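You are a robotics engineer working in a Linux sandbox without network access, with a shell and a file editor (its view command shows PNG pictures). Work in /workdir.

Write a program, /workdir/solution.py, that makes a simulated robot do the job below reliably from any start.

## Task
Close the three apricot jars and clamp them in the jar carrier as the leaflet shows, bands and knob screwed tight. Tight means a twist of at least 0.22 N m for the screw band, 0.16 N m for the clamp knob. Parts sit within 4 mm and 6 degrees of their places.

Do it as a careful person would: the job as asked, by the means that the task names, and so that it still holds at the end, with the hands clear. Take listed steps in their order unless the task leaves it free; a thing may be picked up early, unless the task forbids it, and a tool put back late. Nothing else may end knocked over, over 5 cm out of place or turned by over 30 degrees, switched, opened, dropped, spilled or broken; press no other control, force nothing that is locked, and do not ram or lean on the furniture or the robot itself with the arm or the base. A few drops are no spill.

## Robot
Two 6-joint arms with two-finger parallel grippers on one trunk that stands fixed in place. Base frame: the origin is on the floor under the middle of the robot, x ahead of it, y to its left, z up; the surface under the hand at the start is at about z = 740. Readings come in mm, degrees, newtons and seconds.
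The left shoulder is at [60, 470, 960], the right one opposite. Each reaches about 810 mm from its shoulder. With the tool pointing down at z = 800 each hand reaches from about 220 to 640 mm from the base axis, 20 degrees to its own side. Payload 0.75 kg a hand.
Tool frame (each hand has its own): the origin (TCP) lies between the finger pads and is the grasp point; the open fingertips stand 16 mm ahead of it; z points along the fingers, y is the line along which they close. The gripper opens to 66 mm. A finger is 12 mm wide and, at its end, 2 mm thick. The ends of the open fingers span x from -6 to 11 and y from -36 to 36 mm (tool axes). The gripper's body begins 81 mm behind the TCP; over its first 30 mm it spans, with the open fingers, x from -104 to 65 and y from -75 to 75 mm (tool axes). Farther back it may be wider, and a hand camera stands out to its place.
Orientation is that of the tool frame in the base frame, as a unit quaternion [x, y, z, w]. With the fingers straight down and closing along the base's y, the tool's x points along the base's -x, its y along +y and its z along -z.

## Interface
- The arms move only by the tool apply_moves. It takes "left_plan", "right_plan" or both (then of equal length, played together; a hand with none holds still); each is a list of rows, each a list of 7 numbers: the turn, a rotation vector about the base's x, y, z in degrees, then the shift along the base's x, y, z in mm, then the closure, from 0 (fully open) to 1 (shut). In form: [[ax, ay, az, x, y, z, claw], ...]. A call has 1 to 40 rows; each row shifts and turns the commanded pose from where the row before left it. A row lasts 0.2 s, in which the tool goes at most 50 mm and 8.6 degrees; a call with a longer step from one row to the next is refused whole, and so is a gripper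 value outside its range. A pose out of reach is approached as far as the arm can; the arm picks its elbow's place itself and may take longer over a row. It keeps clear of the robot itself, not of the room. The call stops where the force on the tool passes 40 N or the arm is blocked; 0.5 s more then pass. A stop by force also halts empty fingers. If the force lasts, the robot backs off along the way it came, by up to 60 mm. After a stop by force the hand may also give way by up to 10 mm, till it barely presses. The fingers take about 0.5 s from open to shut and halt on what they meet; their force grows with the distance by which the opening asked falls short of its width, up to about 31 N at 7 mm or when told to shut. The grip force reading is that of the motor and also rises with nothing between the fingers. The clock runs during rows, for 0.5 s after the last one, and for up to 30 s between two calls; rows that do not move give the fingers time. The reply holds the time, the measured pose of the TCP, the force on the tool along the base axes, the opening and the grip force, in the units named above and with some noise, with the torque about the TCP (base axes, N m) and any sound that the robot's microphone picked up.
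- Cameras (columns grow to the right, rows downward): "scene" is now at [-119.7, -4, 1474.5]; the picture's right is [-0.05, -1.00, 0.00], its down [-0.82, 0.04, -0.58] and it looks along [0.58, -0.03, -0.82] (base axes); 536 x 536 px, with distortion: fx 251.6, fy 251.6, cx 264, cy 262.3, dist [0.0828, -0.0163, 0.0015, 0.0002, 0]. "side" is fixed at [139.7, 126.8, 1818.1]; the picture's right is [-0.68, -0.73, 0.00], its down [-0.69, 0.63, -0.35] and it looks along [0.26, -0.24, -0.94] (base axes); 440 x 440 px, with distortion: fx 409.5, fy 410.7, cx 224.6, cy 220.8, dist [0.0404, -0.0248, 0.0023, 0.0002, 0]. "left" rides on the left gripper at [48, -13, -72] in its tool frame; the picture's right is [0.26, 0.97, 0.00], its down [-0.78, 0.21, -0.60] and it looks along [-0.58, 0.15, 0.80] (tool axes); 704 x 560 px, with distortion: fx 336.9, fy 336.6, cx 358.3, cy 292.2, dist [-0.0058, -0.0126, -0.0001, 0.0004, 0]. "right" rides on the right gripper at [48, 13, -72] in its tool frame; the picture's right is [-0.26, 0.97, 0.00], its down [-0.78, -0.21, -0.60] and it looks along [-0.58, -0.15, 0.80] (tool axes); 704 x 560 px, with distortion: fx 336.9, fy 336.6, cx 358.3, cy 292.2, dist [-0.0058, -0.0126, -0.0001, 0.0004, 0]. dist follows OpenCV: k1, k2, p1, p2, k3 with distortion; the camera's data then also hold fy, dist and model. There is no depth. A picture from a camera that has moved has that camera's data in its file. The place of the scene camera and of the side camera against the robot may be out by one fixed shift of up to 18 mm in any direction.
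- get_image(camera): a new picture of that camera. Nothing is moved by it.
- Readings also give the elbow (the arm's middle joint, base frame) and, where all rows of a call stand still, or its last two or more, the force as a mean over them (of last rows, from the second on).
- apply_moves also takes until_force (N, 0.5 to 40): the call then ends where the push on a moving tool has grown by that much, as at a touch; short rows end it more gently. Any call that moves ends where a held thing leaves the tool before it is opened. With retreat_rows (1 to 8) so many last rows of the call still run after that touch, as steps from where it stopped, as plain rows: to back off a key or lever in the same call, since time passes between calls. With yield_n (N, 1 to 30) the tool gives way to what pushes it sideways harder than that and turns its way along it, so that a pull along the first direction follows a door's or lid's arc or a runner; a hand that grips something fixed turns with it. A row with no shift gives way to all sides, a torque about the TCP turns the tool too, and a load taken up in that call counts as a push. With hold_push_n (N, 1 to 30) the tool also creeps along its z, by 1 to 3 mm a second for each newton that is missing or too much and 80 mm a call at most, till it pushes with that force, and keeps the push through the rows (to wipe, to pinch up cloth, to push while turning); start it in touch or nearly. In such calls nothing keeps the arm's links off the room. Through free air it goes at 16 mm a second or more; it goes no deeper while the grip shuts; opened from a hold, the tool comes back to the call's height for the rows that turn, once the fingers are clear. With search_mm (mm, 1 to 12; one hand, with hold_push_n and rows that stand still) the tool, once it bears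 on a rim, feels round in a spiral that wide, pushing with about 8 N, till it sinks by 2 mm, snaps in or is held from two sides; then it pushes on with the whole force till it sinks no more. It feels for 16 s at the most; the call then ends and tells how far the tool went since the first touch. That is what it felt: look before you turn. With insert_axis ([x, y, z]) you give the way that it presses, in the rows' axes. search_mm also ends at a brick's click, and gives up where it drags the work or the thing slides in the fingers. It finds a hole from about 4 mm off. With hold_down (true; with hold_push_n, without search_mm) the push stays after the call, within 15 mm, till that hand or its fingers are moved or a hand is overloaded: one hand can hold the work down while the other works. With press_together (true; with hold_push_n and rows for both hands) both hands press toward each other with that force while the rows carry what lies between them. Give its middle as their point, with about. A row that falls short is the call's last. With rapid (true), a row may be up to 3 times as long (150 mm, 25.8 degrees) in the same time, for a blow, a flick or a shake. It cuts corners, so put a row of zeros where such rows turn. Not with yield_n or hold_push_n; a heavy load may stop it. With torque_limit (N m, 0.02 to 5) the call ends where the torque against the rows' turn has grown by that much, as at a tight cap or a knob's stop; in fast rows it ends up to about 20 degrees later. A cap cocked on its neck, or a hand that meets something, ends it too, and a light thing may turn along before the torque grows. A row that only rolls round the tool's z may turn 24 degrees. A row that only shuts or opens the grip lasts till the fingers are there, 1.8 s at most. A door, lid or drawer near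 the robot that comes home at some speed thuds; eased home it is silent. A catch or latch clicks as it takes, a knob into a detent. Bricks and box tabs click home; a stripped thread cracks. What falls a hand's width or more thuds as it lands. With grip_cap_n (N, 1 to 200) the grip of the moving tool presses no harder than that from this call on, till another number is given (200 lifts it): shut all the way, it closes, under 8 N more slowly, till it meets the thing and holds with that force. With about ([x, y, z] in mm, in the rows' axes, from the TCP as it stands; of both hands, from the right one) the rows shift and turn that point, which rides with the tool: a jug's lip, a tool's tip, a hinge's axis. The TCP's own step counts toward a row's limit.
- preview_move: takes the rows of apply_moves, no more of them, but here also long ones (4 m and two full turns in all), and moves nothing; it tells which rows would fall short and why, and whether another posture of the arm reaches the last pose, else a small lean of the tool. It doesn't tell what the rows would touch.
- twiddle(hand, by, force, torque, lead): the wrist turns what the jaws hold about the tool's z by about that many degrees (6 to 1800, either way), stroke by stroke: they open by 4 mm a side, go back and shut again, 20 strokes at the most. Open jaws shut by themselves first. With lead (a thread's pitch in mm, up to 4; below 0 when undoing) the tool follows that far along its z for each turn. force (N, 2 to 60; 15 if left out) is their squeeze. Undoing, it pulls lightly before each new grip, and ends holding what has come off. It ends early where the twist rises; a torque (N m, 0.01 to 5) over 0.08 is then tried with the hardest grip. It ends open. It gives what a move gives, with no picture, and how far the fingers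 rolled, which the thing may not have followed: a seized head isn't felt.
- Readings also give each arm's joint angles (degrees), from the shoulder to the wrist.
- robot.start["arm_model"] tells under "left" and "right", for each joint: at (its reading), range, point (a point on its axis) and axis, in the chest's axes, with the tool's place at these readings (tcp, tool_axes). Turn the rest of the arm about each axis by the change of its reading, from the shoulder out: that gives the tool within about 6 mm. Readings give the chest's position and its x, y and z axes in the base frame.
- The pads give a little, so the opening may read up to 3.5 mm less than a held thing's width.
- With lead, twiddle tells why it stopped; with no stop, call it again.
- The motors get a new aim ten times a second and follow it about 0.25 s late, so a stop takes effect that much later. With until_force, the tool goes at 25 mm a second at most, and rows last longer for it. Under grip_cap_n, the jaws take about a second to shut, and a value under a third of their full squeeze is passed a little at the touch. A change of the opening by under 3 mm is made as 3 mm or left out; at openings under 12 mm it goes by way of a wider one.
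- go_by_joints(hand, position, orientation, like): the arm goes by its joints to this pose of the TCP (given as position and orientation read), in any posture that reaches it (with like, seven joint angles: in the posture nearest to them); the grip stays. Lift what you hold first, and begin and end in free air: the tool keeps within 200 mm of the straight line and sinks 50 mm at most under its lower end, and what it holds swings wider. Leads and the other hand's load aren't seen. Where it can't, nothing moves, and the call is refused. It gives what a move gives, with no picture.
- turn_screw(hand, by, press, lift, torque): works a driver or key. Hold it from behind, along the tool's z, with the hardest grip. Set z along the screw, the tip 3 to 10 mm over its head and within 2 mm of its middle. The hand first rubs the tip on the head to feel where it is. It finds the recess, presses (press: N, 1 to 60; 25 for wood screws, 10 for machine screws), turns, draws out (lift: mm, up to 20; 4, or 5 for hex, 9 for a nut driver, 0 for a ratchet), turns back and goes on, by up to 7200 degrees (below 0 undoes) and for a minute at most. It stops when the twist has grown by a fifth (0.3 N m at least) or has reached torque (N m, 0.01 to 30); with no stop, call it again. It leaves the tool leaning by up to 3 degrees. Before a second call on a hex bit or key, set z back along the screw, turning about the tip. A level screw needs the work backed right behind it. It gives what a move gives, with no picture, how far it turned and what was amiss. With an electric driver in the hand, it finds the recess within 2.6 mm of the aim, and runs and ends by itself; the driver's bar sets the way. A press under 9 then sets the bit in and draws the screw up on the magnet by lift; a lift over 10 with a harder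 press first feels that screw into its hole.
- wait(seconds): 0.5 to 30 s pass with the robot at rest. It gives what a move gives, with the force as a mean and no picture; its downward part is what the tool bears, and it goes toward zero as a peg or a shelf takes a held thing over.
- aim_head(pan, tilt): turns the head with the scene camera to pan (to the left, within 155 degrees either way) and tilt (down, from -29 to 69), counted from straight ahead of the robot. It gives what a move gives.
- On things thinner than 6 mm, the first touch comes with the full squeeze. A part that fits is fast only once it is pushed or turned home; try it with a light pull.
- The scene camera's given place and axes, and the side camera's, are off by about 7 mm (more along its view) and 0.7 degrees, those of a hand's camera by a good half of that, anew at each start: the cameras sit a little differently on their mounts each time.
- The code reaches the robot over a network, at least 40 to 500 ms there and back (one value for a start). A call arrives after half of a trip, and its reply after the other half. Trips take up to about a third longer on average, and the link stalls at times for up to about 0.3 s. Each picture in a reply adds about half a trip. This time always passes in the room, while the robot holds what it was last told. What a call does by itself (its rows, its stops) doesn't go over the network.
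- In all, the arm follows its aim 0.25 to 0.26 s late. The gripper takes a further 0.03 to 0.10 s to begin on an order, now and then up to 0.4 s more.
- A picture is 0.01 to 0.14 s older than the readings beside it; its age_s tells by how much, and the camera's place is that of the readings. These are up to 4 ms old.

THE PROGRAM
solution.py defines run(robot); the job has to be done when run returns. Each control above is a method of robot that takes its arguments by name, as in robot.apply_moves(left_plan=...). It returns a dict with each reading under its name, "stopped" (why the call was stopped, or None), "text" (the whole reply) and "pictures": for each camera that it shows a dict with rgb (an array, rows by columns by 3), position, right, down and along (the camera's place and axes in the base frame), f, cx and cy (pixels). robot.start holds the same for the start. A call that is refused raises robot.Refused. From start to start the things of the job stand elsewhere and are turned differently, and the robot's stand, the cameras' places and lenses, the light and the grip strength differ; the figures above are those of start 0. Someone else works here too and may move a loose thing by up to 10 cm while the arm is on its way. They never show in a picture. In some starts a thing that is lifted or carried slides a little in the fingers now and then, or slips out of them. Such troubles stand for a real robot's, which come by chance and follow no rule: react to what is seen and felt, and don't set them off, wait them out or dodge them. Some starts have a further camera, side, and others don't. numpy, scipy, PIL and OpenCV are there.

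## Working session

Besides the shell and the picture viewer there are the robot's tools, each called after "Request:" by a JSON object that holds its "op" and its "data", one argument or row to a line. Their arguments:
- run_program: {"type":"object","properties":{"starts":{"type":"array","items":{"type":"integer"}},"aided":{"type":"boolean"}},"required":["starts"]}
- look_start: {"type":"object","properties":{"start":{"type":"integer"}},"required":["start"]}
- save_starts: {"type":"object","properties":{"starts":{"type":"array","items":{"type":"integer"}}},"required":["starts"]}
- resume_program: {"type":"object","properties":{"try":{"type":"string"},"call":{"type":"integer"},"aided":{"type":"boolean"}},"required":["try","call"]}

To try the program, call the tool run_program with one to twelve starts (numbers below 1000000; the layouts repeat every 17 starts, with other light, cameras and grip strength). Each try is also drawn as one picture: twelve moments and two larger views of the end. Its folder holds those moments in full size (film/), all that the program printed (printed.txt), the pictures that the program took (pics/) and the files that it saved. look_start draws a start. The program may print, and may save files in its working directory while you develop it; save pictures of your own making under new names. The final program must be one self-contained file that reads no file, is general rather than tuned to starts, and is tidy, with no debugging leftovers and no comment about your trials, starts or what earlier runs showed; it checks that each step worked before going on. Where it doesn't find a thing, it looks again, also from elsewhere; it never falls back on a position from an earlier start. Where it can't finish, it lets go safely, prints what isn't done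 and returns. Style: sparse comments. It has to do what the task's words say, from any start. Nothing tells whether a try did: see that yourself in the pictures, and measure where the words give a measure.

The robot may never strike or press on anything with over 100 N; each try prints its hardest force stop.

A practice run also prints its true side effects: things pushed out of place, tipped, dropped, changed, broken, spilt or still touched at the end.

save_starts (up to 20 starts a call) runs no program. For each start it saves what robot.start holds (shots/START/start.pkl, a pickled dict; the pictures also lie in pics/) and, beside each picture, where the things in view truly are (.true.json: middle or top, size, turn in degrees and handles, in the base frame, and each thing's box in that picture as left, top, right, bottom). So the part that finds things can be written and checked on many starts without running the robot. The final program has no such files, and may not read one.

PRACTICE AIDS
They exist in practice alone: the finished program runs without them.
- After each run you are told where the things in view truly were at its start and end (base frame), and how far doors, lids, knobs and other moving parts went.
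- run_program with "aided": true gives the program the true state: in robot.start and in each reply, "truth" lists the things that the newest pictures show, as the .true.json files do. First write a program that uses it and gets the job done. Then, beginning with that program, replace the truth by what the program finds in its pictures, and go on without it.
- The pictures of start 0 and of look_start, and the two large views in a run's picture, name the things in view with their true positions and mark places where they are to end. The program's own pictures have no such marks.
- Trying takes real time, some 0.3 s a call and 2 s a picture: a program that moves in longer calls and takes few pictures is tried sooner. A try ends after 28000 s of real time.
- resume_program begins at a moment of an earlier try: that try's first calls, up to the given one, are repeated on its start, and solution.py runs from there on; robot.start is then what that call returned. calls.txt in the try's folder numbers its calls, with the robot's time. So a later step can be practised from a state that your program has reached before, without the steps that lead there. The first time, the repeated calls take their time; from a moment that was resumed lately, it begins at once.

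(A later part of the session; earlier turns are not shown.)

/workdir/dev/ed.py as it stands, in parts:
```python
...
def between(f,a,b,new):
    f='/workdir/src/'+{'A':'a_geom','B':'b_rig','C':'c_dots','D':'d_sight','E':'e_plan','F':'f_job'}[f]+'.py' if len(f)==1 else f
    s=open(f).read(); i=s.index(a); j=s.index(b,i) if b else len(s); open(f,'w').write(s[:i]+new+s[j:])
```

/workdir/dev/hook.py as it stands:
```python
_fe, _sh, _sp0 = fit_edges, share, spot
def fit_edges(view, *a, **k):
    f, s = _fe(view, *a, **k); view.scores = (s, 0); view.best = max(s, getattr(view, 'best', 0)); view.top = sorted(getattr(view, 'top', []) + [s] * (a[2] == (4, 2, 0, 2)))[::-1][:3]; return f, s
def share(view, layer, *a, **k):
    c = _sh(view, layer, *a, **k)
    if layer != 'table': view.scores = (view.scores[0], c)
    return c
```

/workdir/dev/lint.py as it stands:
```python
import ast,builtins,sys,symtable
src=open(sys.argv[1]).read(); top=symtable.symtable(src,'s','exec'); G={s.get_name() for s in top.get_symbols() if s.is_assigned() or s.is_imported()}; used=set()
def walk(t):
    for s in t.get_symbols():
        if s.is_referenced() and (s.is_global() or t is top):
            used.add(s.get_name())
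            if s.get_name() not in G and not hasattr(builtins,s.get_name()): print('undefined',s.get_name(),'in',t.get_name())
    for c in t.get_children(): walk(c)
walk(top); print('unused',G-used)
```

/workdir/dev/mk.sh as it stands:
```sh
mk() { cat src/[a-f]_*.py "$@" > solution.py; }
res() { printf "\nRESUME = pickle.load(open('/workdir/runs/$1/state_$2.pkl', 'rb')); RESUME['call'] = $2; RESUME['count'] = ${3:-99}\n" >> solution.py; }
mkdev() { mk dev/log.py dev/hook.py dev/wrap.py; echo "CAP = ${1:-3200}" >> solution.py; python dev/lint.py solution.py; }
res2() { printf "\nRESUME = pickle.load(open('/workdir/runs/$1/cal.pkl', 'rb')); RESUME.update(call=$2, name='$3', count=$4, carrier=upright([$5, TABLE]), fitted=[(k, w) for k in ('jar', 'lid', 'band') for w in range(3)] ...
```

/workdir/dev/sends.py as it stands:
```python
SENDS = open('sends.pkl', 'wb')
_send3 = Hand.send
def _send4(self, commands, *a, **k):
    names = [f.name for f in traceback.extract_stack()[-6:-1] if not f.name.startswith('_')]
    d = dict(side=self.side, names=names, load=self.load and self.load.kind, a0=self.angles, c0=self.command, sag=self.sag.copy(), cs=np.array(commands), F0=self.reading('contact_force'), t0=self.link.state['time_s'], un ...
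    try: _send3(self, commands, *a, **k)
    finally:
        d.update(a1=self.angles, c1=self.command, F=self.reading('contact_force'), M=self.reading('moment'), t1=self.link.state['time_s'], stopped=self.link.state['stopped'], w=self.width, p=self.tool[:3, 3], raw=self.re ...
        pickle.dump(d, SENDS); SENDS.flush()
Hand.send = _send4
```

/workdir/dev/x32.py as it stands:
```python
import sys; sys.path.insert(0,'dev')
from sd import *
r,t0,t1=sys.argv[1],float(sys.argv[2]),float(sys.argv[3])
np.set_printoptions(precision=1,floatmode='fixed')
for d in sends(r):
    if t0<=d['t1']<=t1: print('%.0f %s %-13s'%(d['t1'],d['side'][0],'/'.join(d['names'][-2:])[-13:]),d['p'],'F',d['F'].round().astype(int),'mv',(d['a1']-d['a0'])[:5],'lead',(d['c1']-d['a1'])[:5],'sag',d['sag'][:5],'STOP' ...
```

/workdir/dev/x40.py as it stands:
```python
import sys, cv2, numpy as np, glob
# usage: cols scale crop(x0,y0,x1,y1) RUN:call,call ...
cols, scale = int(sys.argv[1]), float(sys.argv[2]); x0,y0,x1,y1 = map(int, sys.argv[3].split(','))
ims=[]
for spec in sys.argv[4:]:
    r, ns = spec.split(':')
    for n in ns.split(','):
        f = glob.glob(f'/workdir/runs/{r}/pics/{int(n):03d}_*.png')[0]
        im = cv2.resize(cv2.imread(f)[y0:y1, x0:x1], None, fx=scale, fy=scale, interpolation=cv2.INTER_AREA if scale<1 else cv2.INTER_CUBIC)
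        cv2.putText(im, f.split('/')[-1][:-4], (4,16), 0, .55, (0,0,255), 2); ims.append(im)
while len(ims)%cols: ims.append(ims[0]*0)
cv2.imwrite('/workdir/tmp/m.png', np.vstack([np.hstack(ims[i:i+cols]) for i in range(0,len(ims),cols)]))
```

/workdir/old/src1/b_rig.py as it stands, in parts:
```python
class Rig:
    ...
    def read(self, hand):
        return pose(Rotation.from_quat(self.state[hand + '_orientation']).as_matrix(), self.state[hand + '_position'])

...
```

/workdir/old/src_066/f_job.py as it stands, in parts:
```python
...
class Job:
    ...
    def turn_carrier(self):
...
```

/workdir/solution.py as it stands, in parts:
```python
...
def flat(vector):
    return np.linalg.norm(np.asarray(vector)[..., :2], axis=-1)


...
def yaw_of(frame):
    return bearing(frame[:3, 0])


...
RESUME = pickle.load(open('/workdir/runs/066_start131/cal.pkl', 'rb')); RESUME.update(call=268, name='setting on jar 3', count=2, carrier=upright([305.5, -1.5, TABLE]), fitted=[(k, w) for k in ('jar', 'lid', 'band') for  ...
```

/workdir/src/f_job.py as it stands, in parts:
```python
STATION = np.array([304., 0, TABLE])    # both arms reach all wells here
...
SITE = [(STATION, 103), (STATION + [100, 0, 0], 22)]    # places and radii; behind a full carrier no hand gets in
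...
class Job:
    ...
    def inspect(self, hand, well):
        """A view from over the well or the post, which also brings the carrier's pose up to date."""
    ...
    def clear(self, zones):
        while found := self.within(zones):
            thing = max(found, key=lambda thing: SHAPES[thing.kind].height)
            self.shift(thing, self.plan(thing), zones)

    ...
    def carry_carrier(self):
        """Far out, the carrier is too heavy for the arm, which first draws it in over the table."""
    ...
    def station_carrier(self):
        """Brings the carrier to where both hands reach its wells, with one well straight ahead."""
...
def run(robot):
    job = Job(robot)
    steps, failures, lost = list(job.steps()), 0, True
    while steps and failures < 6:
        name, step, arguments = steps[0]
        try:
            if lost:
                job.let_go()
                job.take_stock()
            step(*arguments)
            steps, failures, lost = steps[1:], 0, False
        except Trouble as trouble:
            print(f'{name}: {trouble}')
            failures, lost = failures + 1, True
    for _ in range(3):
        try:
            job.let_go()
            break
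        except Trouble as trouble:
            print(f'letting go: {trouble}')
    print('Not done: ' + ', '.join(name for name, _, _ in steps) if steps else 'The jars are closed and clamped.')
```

View /workdir/runs/069_start131/film.png

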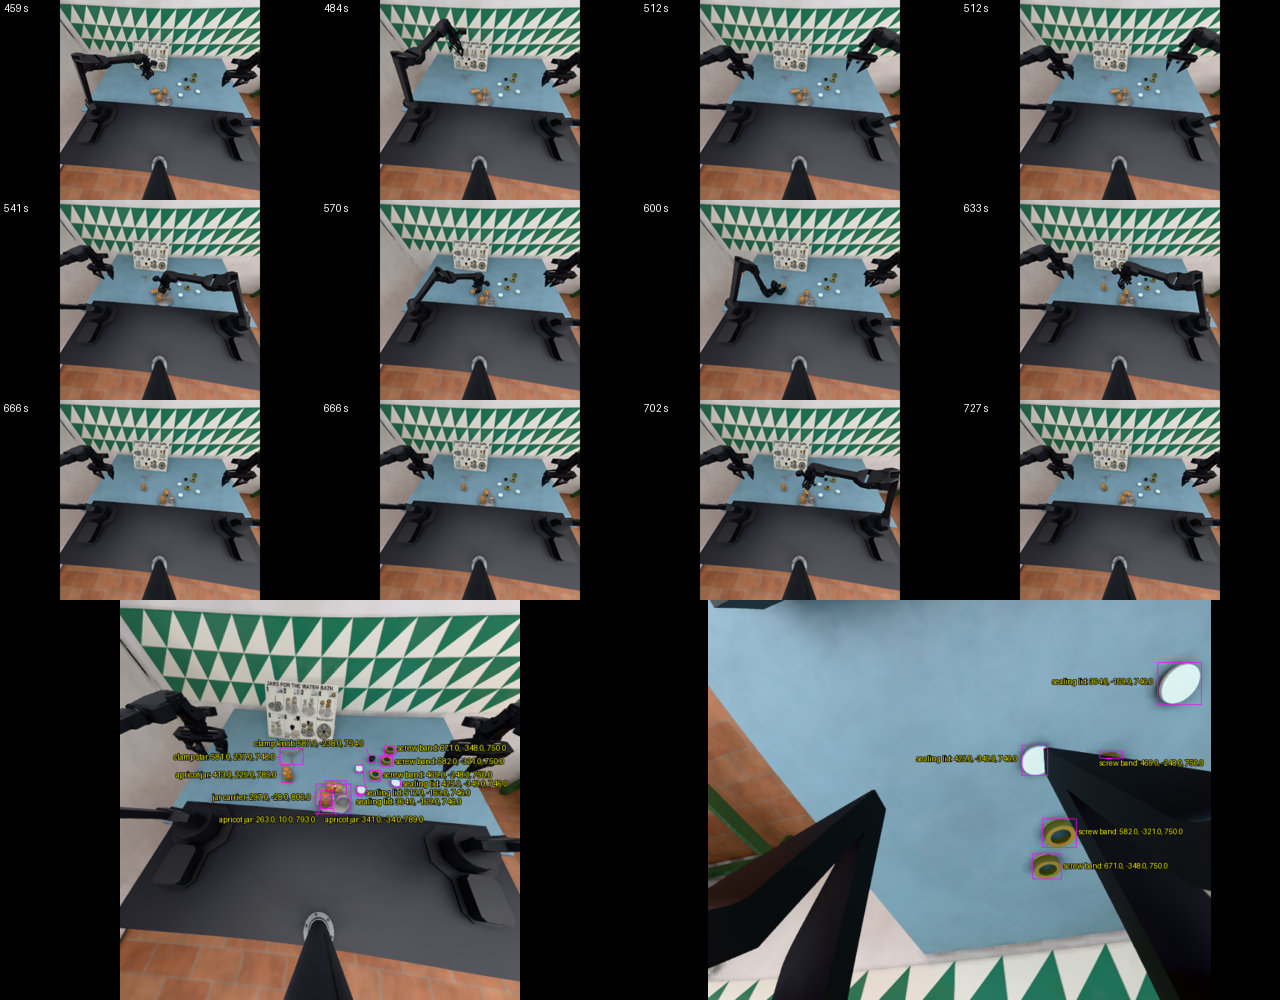

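```bash
cd /workdir; python dev/x40.py 3 .65 0,0,704,560 069_start131:357,400,402,413,452,464; python dev/x32.py 069_start131 618 636 | cut -c1-160;  python dev/x32.py 069_start131 706 722 | cut -c1-160
```

```text
618 r grab/move     [281.5 -35.9 909.5] F [ 0  2  4] mv [-0.0  1.3  2.1 -0.3 -3.3] lead [-0.0 -0.5  0.2 -0.2 -0.5] sag [-0.0  0.0  0.1 -0.1 -0.1] 
620 r seize/move    [285.8 -28.0 893.6] F [ -5 -10   1] mv [-0.0  2.6 -1.3 -0.1 -1.6] lead [-0.0 -0.4 -0.9  0.0 -0.1] sag [-0.0 -0.1  0.2 -0.1 -0.2] 
622 r seize/move    [285.8 -28.3 860.7] F [ 1  2  5] mv [ 0.0  2.2  2.9 -0.1 -5.1] lead [-0.0 -0.2 -0.3  0.1  0.0] sag [-0.0 -0.1  0.1 -0.1 -0.1] 
624 r seize/grip    [285.6 -28.8 858.5] F [-3 -7  3] mv [-0.0  0.2  0.1  0.1 -0.1] lead [-0.0 -0.4 -0.4  0.0  0.1] sag [-0.0  0.0 -0.1 -0.1  0.1] 
626 r _carrier/move [308.9  -2.8 870.8] F [ -9 -19   8] mv [ -0.9   6.4 -14.0  -0.2   8.0] lead [ 0.4 -0.1 -0.1  0.2 -1.1] sag [-0.0  0.0 -0.1 -0.1  0.1] 
628 r leave/release [308.9  -3.3 870.6] F [-2 -4  0] mv [ 0.0  0.0 -0.0 -0.1  0.1] lead [ 0.2 -1.2 -0.1  0.1 -0.5] sag [ 0.2  0.1  0.3 -0.1 -0.3] 
629 r release/grip  [309.5  -2.4 870.5] F [ 2  6  2] mv [ 0.0 -0.0  0.1 -0.1 -0.4] lead [ 0.2 -1.2 -0.2  0.1 -0.1] sag [ 0.2  0.1  0.3 -0.1 -0.3] 
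631 r rise/move     [308.8  -0.9 927.2] F [ 1  1 -6] mv [ 0.1 -2.0 -7.4 -0.0  9.8] lead [ 0.1 -2.7  0.1 -0.1 -0.5] sag [ 0.2  0.1  0.3 -0.1 -0.3] 
633 r inspect/grip  [309.8  -0.1 930.4] F [  9  15   0] mv [ 0.0 -0.3  0.0 -0.2 -0.3] lead [ 0.1 -2.4  0.1  0.2 -0.2] sag [ 0.2 -0.2  0.6 -0.1 -0.5] 
634 r travel/move   [307.1  -3.1 928.9] F [  9  19   2] mv [-0.1 -1.1  2.3  0.6 -1.4] lead [-0.2 -2.2 -0.0  0.3 -0.1] sag [ 0.2 -0.2  0.6 -0.1 -0.5] 
706 r seize/move    [295.5 -30.5 894.3] F [ 0  0  4] mv [-0.0  0.8  1.6 -0.1 -2.4] lead [ 0.2 -0.3 -0.3 -0.3  0.0] sag [-0.0  0.1 -0.2 -0.1 -0.0] 
709 r seize/move    [295.6 -30.2 861.5] F [ 1  1  4] mv [ 0.0  2.3  2.7 -0.1 -5.0] lead [ 0.1 -0.2 -0.2 -0.1 -0.1] sag [ 0.0  0.0 -0.2 -0.1  0.1] 
710 r seize/grip    [295.1 -30.0 861.3] F [-1 -1  6] mv [ 0.1 -0.0  0.1  0.0 -0.1] lead [ 0.1 -0.2 -0.3 -0.1 -0.1] sag [ 0.0  0.1 -0.2 -0.1  0.1] 
713 r _carrier/move [313.3  -4.1 872.9] F [ -6 -19  10] mv [ -0.2   5.9 -13.0  -0.5   7.4] lead [ 1.0  0.2 -0.3  0.6 -1.0] sag [ 0.0  0.1 -0.2 -0.1  0.1] 
714 r leave/release [313.7  -5.1 872.6] F [ 6  7  7] mv [-0.0 -0.0  0.1 -0.1  0.1] lead [ 0.5 -1.0 -0.4  0.1 -0.5] sag [ 0.4  0.3  0.2 -0.1 -0.3] 
716 r release/grip  [310.7  -2.4 872.5] F [ 1  1  2] mv [ 0.4 -0.0  0.0  0.0 -0.3] lead [ 0.0 -1.0 -0.4  0.1 -0.2] sag [ 0.4  0.3  0.2 -0.1 -0.3] 
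718 r rise/move     [309.2  -0.4 927.2] F [ 1  2 -6] mv [ 0.2 -2.2 -6.7  0.0  8.9] lead [ 0.2 -2.3 -0.6 -0.1  0.1] sag [ 0.4  0.3  0.2 -0.1 -0.3] 
719 r inspect/grip  [309.4  -0.1 929.4] F [ 4  7 -3] mv [ 0.0 -0.2 -0.1 -0.1  0.0] lead [ 0.2 -2.1 -0.5 -0.0  0.1] sag [ 0.4  0.1  0.2 -0.1 -0.2] 
721 r travel/move   [309.3  -3.2 929.1] F [ 7 12 -1] mv [-0.4 -0.4  0.7  0.7  0.0] lead [-0.2 -2.2  0.1  0.0 -0.2] sag [ 0.4  0.1  0.2 -0.1 -0.2] 
```

View /workdir/tmp/m.png

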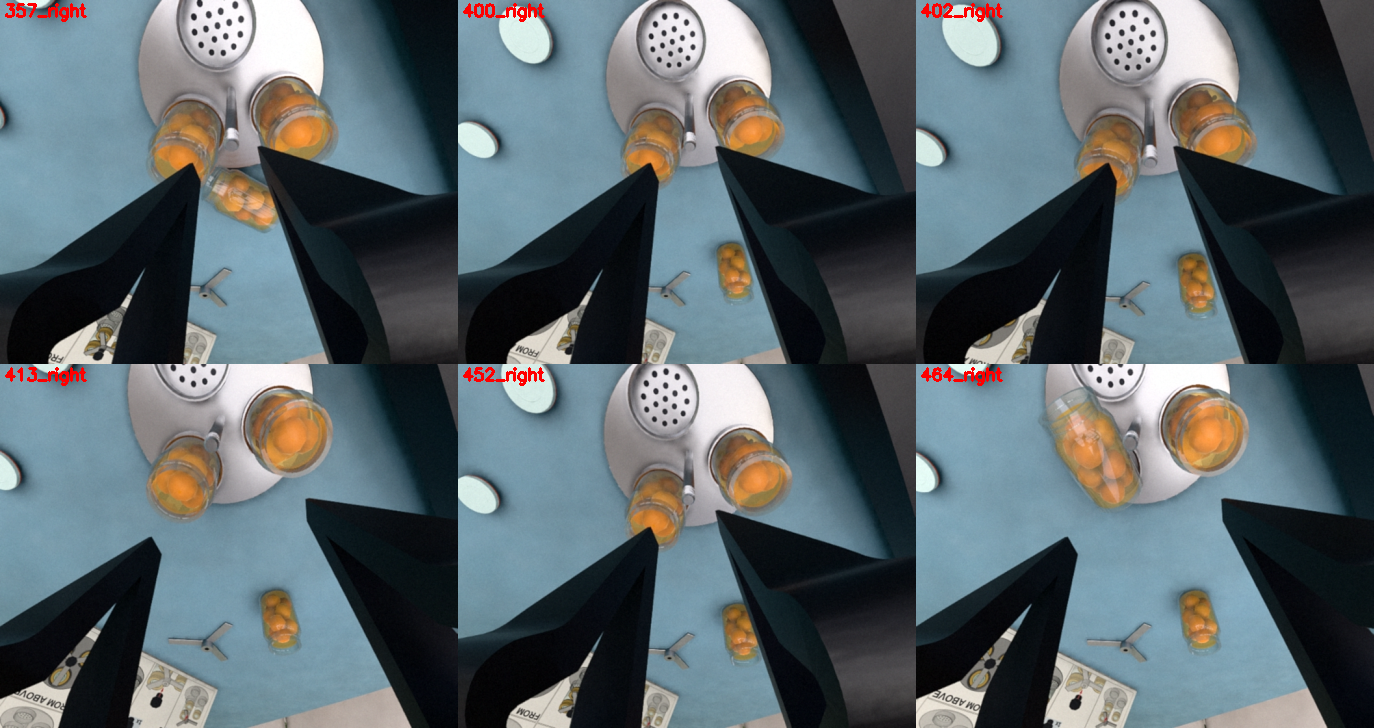

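```bash
cd /workdir; cp old/src_066/f_job.py src/f_job.py; python - <<'EOF'
exec(open('dev/ed.py').read())
between('F',"    def station_carrier(self):","            if self.calibrated:\n                self.inspect(hand, None)",'''    def station_carrier(self):
        """Brings the carrier to where both hands reach its wells, with one well straight ahead."""
        for _ in range(5):
            off = flat(self.carrier[:3, 3] - STATION)
            if self.fitted or off < 6 and abs(yaw_of(self.carrier)) < 5:    # once filled, it is too heavy to be lifted
                return self.clear(SITE[1:])
            hand = self.turn_carrier() if off < 20 else self.carry_carrier()
''')
EOF
. dev/mk.sh; mk; python dev/lint.py solution.py; diff <(cat old/src_066/[a-f]_*.py) solution.py;  mk dev/log.py dev/hook.py dev/wrap.py dev/sends.py; sed -i 's/failures < 6/failures < 2/' solution.py; res2 066_start131 268 'setting on jar 3' 1 '305.5, -1.5' 2 ""
```

```text
unused {'run', '_'}
20c20
< # In mm. grip is the TCP's height over the foot; bodies are upright cylinders (radius, height).
---
> # In mm. grip is the TCP's height over the foot; bodies are upright cylinders (x, y, radius, height).
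23,30c23,31
<     'carrier': Shape(1, 88, 132, 120, 7.5, 28, [(88, 24), (5, 132)]),
<     'jar': Shape(3, 28, 90, 66, 54.7, 66, [(28, 90)]),
<     'fallen jar': Shape(3, 50, 56, 33, 54.7, 66, [(54, 56)]),
<     'lid': Shape(3, 22.5, 13, 20, 43.9, 62, [(23, 13)]),
<     'flipped lid': Shape(3, 22.5, 13, 17.5, 43.9, 62, [(23, 13)]),
<     'band': Shape(3, 27, 20, 20, 52.4, 66, [(27, 20)]),
<     'star': Shape(1, 80, 16, 21, 22.3, 42, [(80, 3), (12, 16)]),
<     'knob': Shape(1, 18, 28, 26, 34.3, 54, [(18, 28)]),
---
>     'carrier': Shape(1, 88, 132, 120, 7.5, 28,
>                      [(0, 0, 88, 7), (0, 0, 5, 132), (52, 0, 34, 24), (-26, 45, 34, 24), (-26, -45, 34, 24)]),
>     'jar': Shape(3, 28, 90, 66, 54.7, 66, [(0, 0, 28, 90)]),
>     'fallen jar': Shape(3, 50, 56, 33, 54.7, 66, [(0, 0, 54, 56)]),
>     'lid': Shape(3, 22.5, 13, 20, 43.9, 62, [(0, 0, 23, 13)]),
>     'flipped lid': Shape(3, 22.5, 13, 17.5, 43.9, 62, [(0, 0, 23, 13)]),
>     'band': Shape(3, 27, 20, 20, 52.4, 66, [(0, 0, 27, 20)]),
>     'star': Shape(1, 80, 16, 21, 22.3, 42, [(0, 0, 80, 3), (0, 0, 12, 16)]),
>     'knob': Shape(1, 18, 28, 26, 34.3, 54, [(0, 0, 18, 28)]),
978,979c979,980
<         local = points - thing.frame[:3, 3]
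<         for radius, height in SHAPES[thing.kind].bodies:
---
>         for x, y, radius, height in SHAPES[thing.kind].bodies:
>             local = points - apply(thing.frame, [x, y, 0])
1396d1396
<         covered = ('star', None) in self.fitted    # then the post cannot be gripped
1398,1399c1398,1399
<             slack, off = 4 if covered else 2 if self.fitted else 1, flat(self.carrier[:3, 3] - STATION)
<             if off < 6 * slack and abs(yaw_of(self.carrier)) < 5 * slack:
---
>             off = flat(self.carrier[:3, 3] - STATION)
>             if self.fitted or off < 6 and abs(yaw_of(self.carrier)) < 5:    # once filled, it is too heavy to be lifted
1401,1402d1400
<             if covered:
<                 break
```

Request:
{"op": "resume_program", "data": {
  "try": "066_start131",
  "call": 268
}}

```text
start 131: the program ran to its end; ended at 655 s after 106 calls; force stops 0; side effects: none; picture: runs/070_start131/film.png
truly, at the start (base frame, mm): jar carrier middle [454.0, -11.0, 806.0], turned -87.0 degrees; apricot jar middle [409.0, 164.0, 785.0], turned 122.0 degrees; sealing lid middle [425.0, -349.0, 746.0], turned 48.0 degrees; apricot jar middle [399.0, 316.0, 785.0], turned -79.0 degrees; sealing lid middle [512.0, -163.0, 746.0], turned 47.0 degrees; apricot jar middle [469.0, 400.0, 785.0], turned 171.0 degrees; sealing lid middle [364.0, -169.0, 746.0], turned -64.0 degrees; clamp star middle [581.0, 237.0, 748.0], turned 103.0 degrees; screw band middle [671.0, -348.0, 750.0], turned -25.0 degrees; screw band middle [469.0, -248.0, 750.0], turned -111.0 degrees; screw band middle [582.0, -321.0, 750.0], turned 153.0 degrees; clamp knob middle [587.0, -238.0, 754.0], turned -166.0 degrees
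truly, at the end (base frame, mm): jar carrier middle [308.0, 1.0, 806.0], turned -90.0 degrees; apricot jar middle [283.0, -44.0, 793.0], turned 177.0 degrees; sealing lid middle [425.0, -349.0, 746.0], turned 48.0 degrees; apricot jar middle [360.0, 0.0, 793.0], turned -54.0 degrees; sealing lid middle [512.0, -163.0, 746.0], turned 47.0 degrees; apricot jar middle [281.0, 45.0, 793.0], turned 120.0 degrees; sealing lid middle [364.0, -169.0, 746.0], turned -64.0 degrees; clamp star middle [581.0, 237.0, 748.0], turned 103.0 degrees; screw band middle [671.0, -348.0, 750.0], turned -25.0 degrees; screw band middle [469.0, -248.0, 750.0], turned -111.0 degrees; screw band middle [582.0, -321.0, 750.0], turned 153.0 degrees; clamp knob middle [587.0, -238.0, 754.0], turned -166.0 degrees
The jars are closed and clamped.
```

```bash
cd /workdir; . dev/mk.sh; mk; mkdir -p old/src_071; cp src/*.py old/src_071/; for f in $(grep -l "left the tool" runs/0[456]*/printed.txt); do echo "$f | $(grep 'left the tool' $f | cut -d: -f1 | sed 's/setting //; s/on //;s/the //' | tr '\n' ',') | $(grep -v 'left the tool' $f | cut -c1-75 | uniq | tail -3 | tr '\n' ';')"; done | sed 's/runs.//; s/.printed.txt//' | cut -c1-260
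```

```text
041_start12 | up carrier,star, | setting on jar 1: the jar is not where it was;The jars are closed and clamped.;
041_start7 | jar 2,jar 2, | setting on jar 2: the jar is not held as it should be;setting on jar 2: the right hand does not get to its place;Not done: setting on jar 2, setting on jar 3, setting on lid 1, setting on ;
042_start4 | lid 1, | setting on lid 1: the lid is not held as it should be;Not done: setting on lid 1, setting on lid 2, setting on lid 3, setting on ;
042_start7 | up carrier,jar 3, | setting on jar 3: the fallen jar is out of reach;Not done: setting on jar 3, setting on lid 1, setting on lid 2, setting on ;
043_start20 | up carrier,lid 1,star, | The jars are closed and clamped.;
043_start26 | jar 2, | setting on the star: the star is not held as it should be;letting go: the star is not held as it should be;Not done: setting on the star, setting on the knob, tightening the knob;
043_start29 | star, | The jars are closed and clamped.;
043_start4 | jar 2, | setting on jar 2: something is under the jar;letting go: something is under the jar;Not done: setting on jar 2, setting on jar 3, setting on lid 1, setting on ;
043_start7 | star, | setting on jar 1: the jar is not where it was;The jars are closed and clamped.;
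046_start19 | jar 1, | The jars are closed and clamped.;
046_start25 | jar 2,lid 2, | setting up the carrier: the carrier moved while it was measured;The jars are closed and clamped.;
046_start4 | up carrier,star, | The jars are closed and clamped.;
048_start2 | prepare, | prepare: the carrier is not where it was;The jars are closed and clamped.;
049_start34 | lid 2, | The jars are closed and clamped.;
049_start39 | up carrier, | setting up the carrier: the fingers missed the carrier;setting up the carrier: the carrier is not where it was;Not done: setting up the carrier, setting on jar 1, setting on jar 2, setti;
050_start45 | star, | The jars are closed and clamped.;
050_start49 | up carrier,lid 3, | The jars are closed and clamped.;
051_start2201 | up carrier, | The jars are closed and clamped.;
053_start64 | star,star, | setting on lid 1: the fingers missed the lid;The jars are closed and clamped.;
053_start65 | jar 1,jar 1,jar 1,jar 1,jar 1, | setting on jar 1: the carrier is not where it was;Not done: setting on jar 1, setting on jar 2, setting on jar 3, setting on ;
053_start67 | star, | setting up the carrier: the carrier is not where it was;The jars are closed and clamped.;
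055_start78 | jar 3, | setting on jar 1: the carrier is not where it was;The jars are closed and clamped.;
056_start81 | star,star, | setting up the carrier: the left arm does not reach [ 225.  519. 1070.];tightening the knob: the right hand does not get to its place;The jars are closed and clamped.;
056_start83 | jar 2, | The jars are closed and clamped.;
056_start87 | jar 3, | tightening band 3: the left hand does not get to its place;The jars are closed and clamped.;
056_start90 | jar 3, | The jars are closed and clamped.;
060_start100 | star, | setting on jar 1: the carrier is not where it was;setting on the star: no star was found;Not done: setting on the star, setting on the knob, tightening the knob;
060_start94 | up carrier,jar 1,jar 2, | setting up the carrier: the jar is not where it was;The jars are closed and clamped.;
060_start99 | star, | The jars are closed and clamped.;
061_start106 | up carrier, | tightening band 2: the fingers missed the band;tightening band 2: the band is not in its place;Not done: tightening band 2, tightening band 3, setting on the star, settin;
061_start107 | lid 2, | The jars are closed and clamped.;
061_start109 | lid 1,lid 3, | The jars are closed and clamped.;
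065_start120 | jar 2,lid 2, | setting on lid 2: the lid is not where it was;The jars are closed and clamped.;
066_start131 | jar 3, | setting on jar 3: there is no room around the fallen jar;Not done: setting on jar 3, setting on lid 1, setting on lid 2, setting on ;
```

```bash
cd /workdir; grep -n "star" runs/060_start100/out.txt | cut -c1-170 | tail -22; ls runs/060_start100/pics | grep png | tail -32 | tr '\n' ' '; ls runs/060_start100 runs/060_start100/film | tr '\n' ' '
```

```text
178:1587 #187 setting on the star call 926
180:1600 #190 m star fit/pick/grab [ 0.4  0.1 -3.7 -0.   0.  -0. ] [ 92.4 100. ]
182:1630 #191 m star pick [ 0.4 -0.9 -2.6 -0.1 -0.5 -3.6] [ 98. 100.]
184:1635 #191 TROUBLE setting on the star: the left arm was stopped in row 14 (left hand): the held thing left the tool
187:1684 #205 setting on the star call 989
188:1684 #205 TROUBLE setting on the star: no star was found
191:1742 #219 setting on the star call 1023
192:1742 #219 TROUBLE setting on the star: no star was found
195:1800 #233 setting on the star call 1057
196:1800 #233 TROUBLE setting on the star: no star was found
199:1858 #247 setting on the star call 1091
200:1858 #247 TROUBLE setting on the star: no star was found
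203:1914 #261 setting on the star call 1125
204:1914 #261 TROUBLE setting on the star: no star was found
205:1928 #261 TROUBLE Not done: setting on the star, setting on the knob, tightening the knob
671_right.png 673_right.png 675_right.png 677_right.png 693_right.png 700_right.png 703_right.png 705_right.png 714_right.png 716_right.png 718_right.png 729_right.png 732_right.png 734_right.png 741_right.png 743_right.png 745_right.png 747_right.png 760_right.png 767_right.png 771_left.png 783_right.png 831_right.png 835_left.png 846_right.png 895_right.png 898_right.png 909_left.png 990_left.png 993_left.png 996_left.png 998_left.png runs/060_start100: calls.txt film film.png out.txt pics printed.txt sends.pkl shots.pkl solution.py state_1023.pkl state_1057.pkl state_1091.pkl state_1125.pkl state_198.pkl state_236.pkl state_340.pkl state_377.pkl state_415.pkl state_458.pkl state_493.pkl state_560.pkl state_600.pkl state_644.pkl state_67.pkl state_709.pkl state_771.pkl state_833.pkl state_926.pkl state_989.pkl  runs/060_start100/film: 00_0s.png 01_46s.png 02_92s.png 03_168s.png 04_268s.png 05_433s.png 06_697s.png 07_860s.png 08_1061s.png 09_1309s.png 10_1609s.png 11_1929s.png 
```

View /workdir/runs/060_start100/film.png

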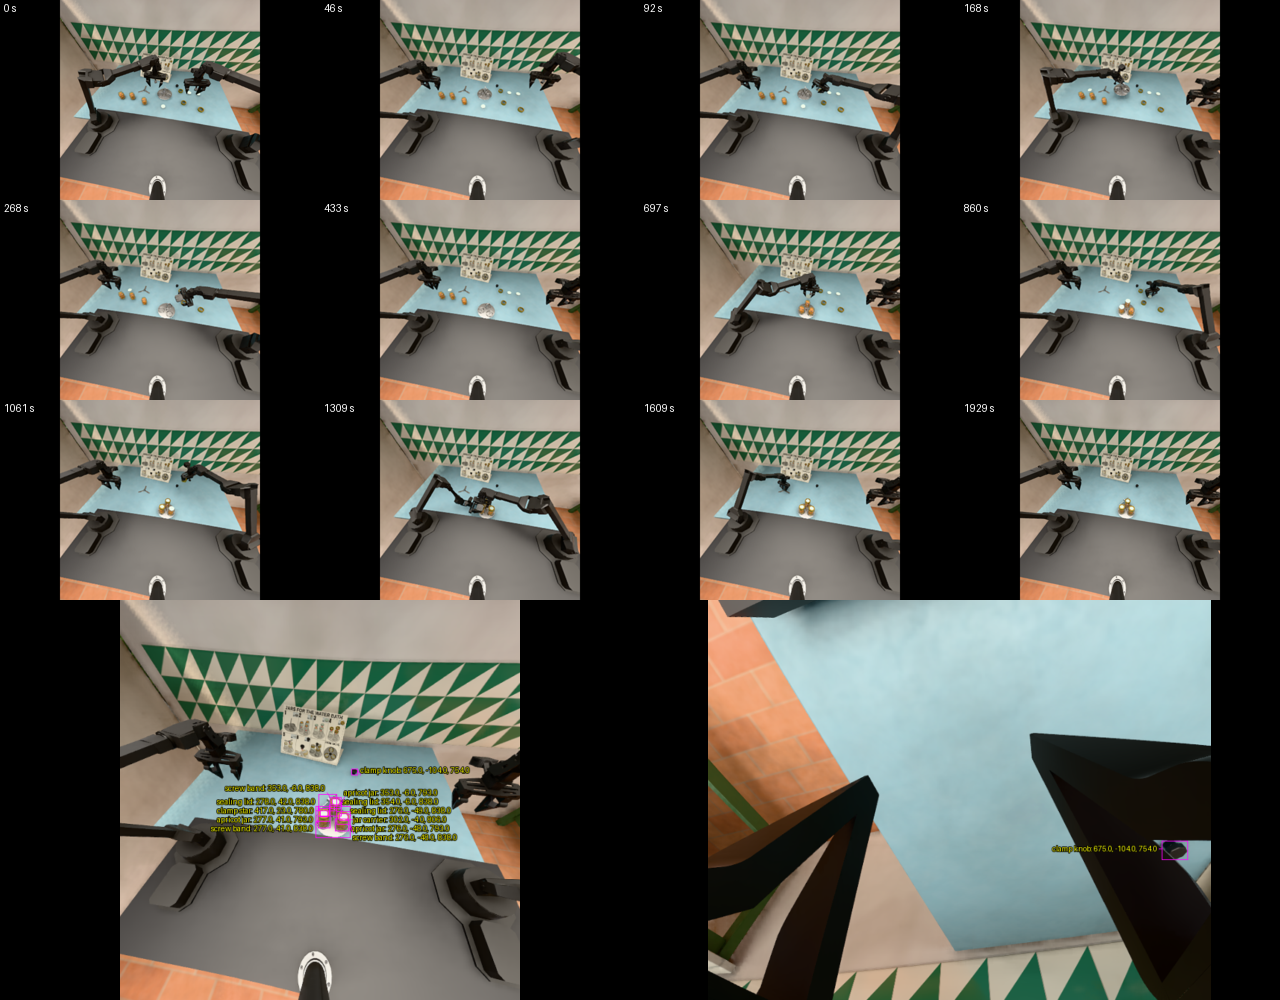

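```bash
cd /workdir; . dev/mk.sh; mk; python dev/lint.py solution.py; awk 'length>120' solution.py | wc -l; grep -c "RESUME\|pickle\|open(" solution.py; tail -3 solution.py
```

```text
unused {'_', 'run'}
0
0
        except Trouble as trouble:
            print(f'letting go: {trouble}')
    print('Not done: ' + ', '.join(name for name, _, _ in steps) if steps else 'The jars are closed and clamped.')
```

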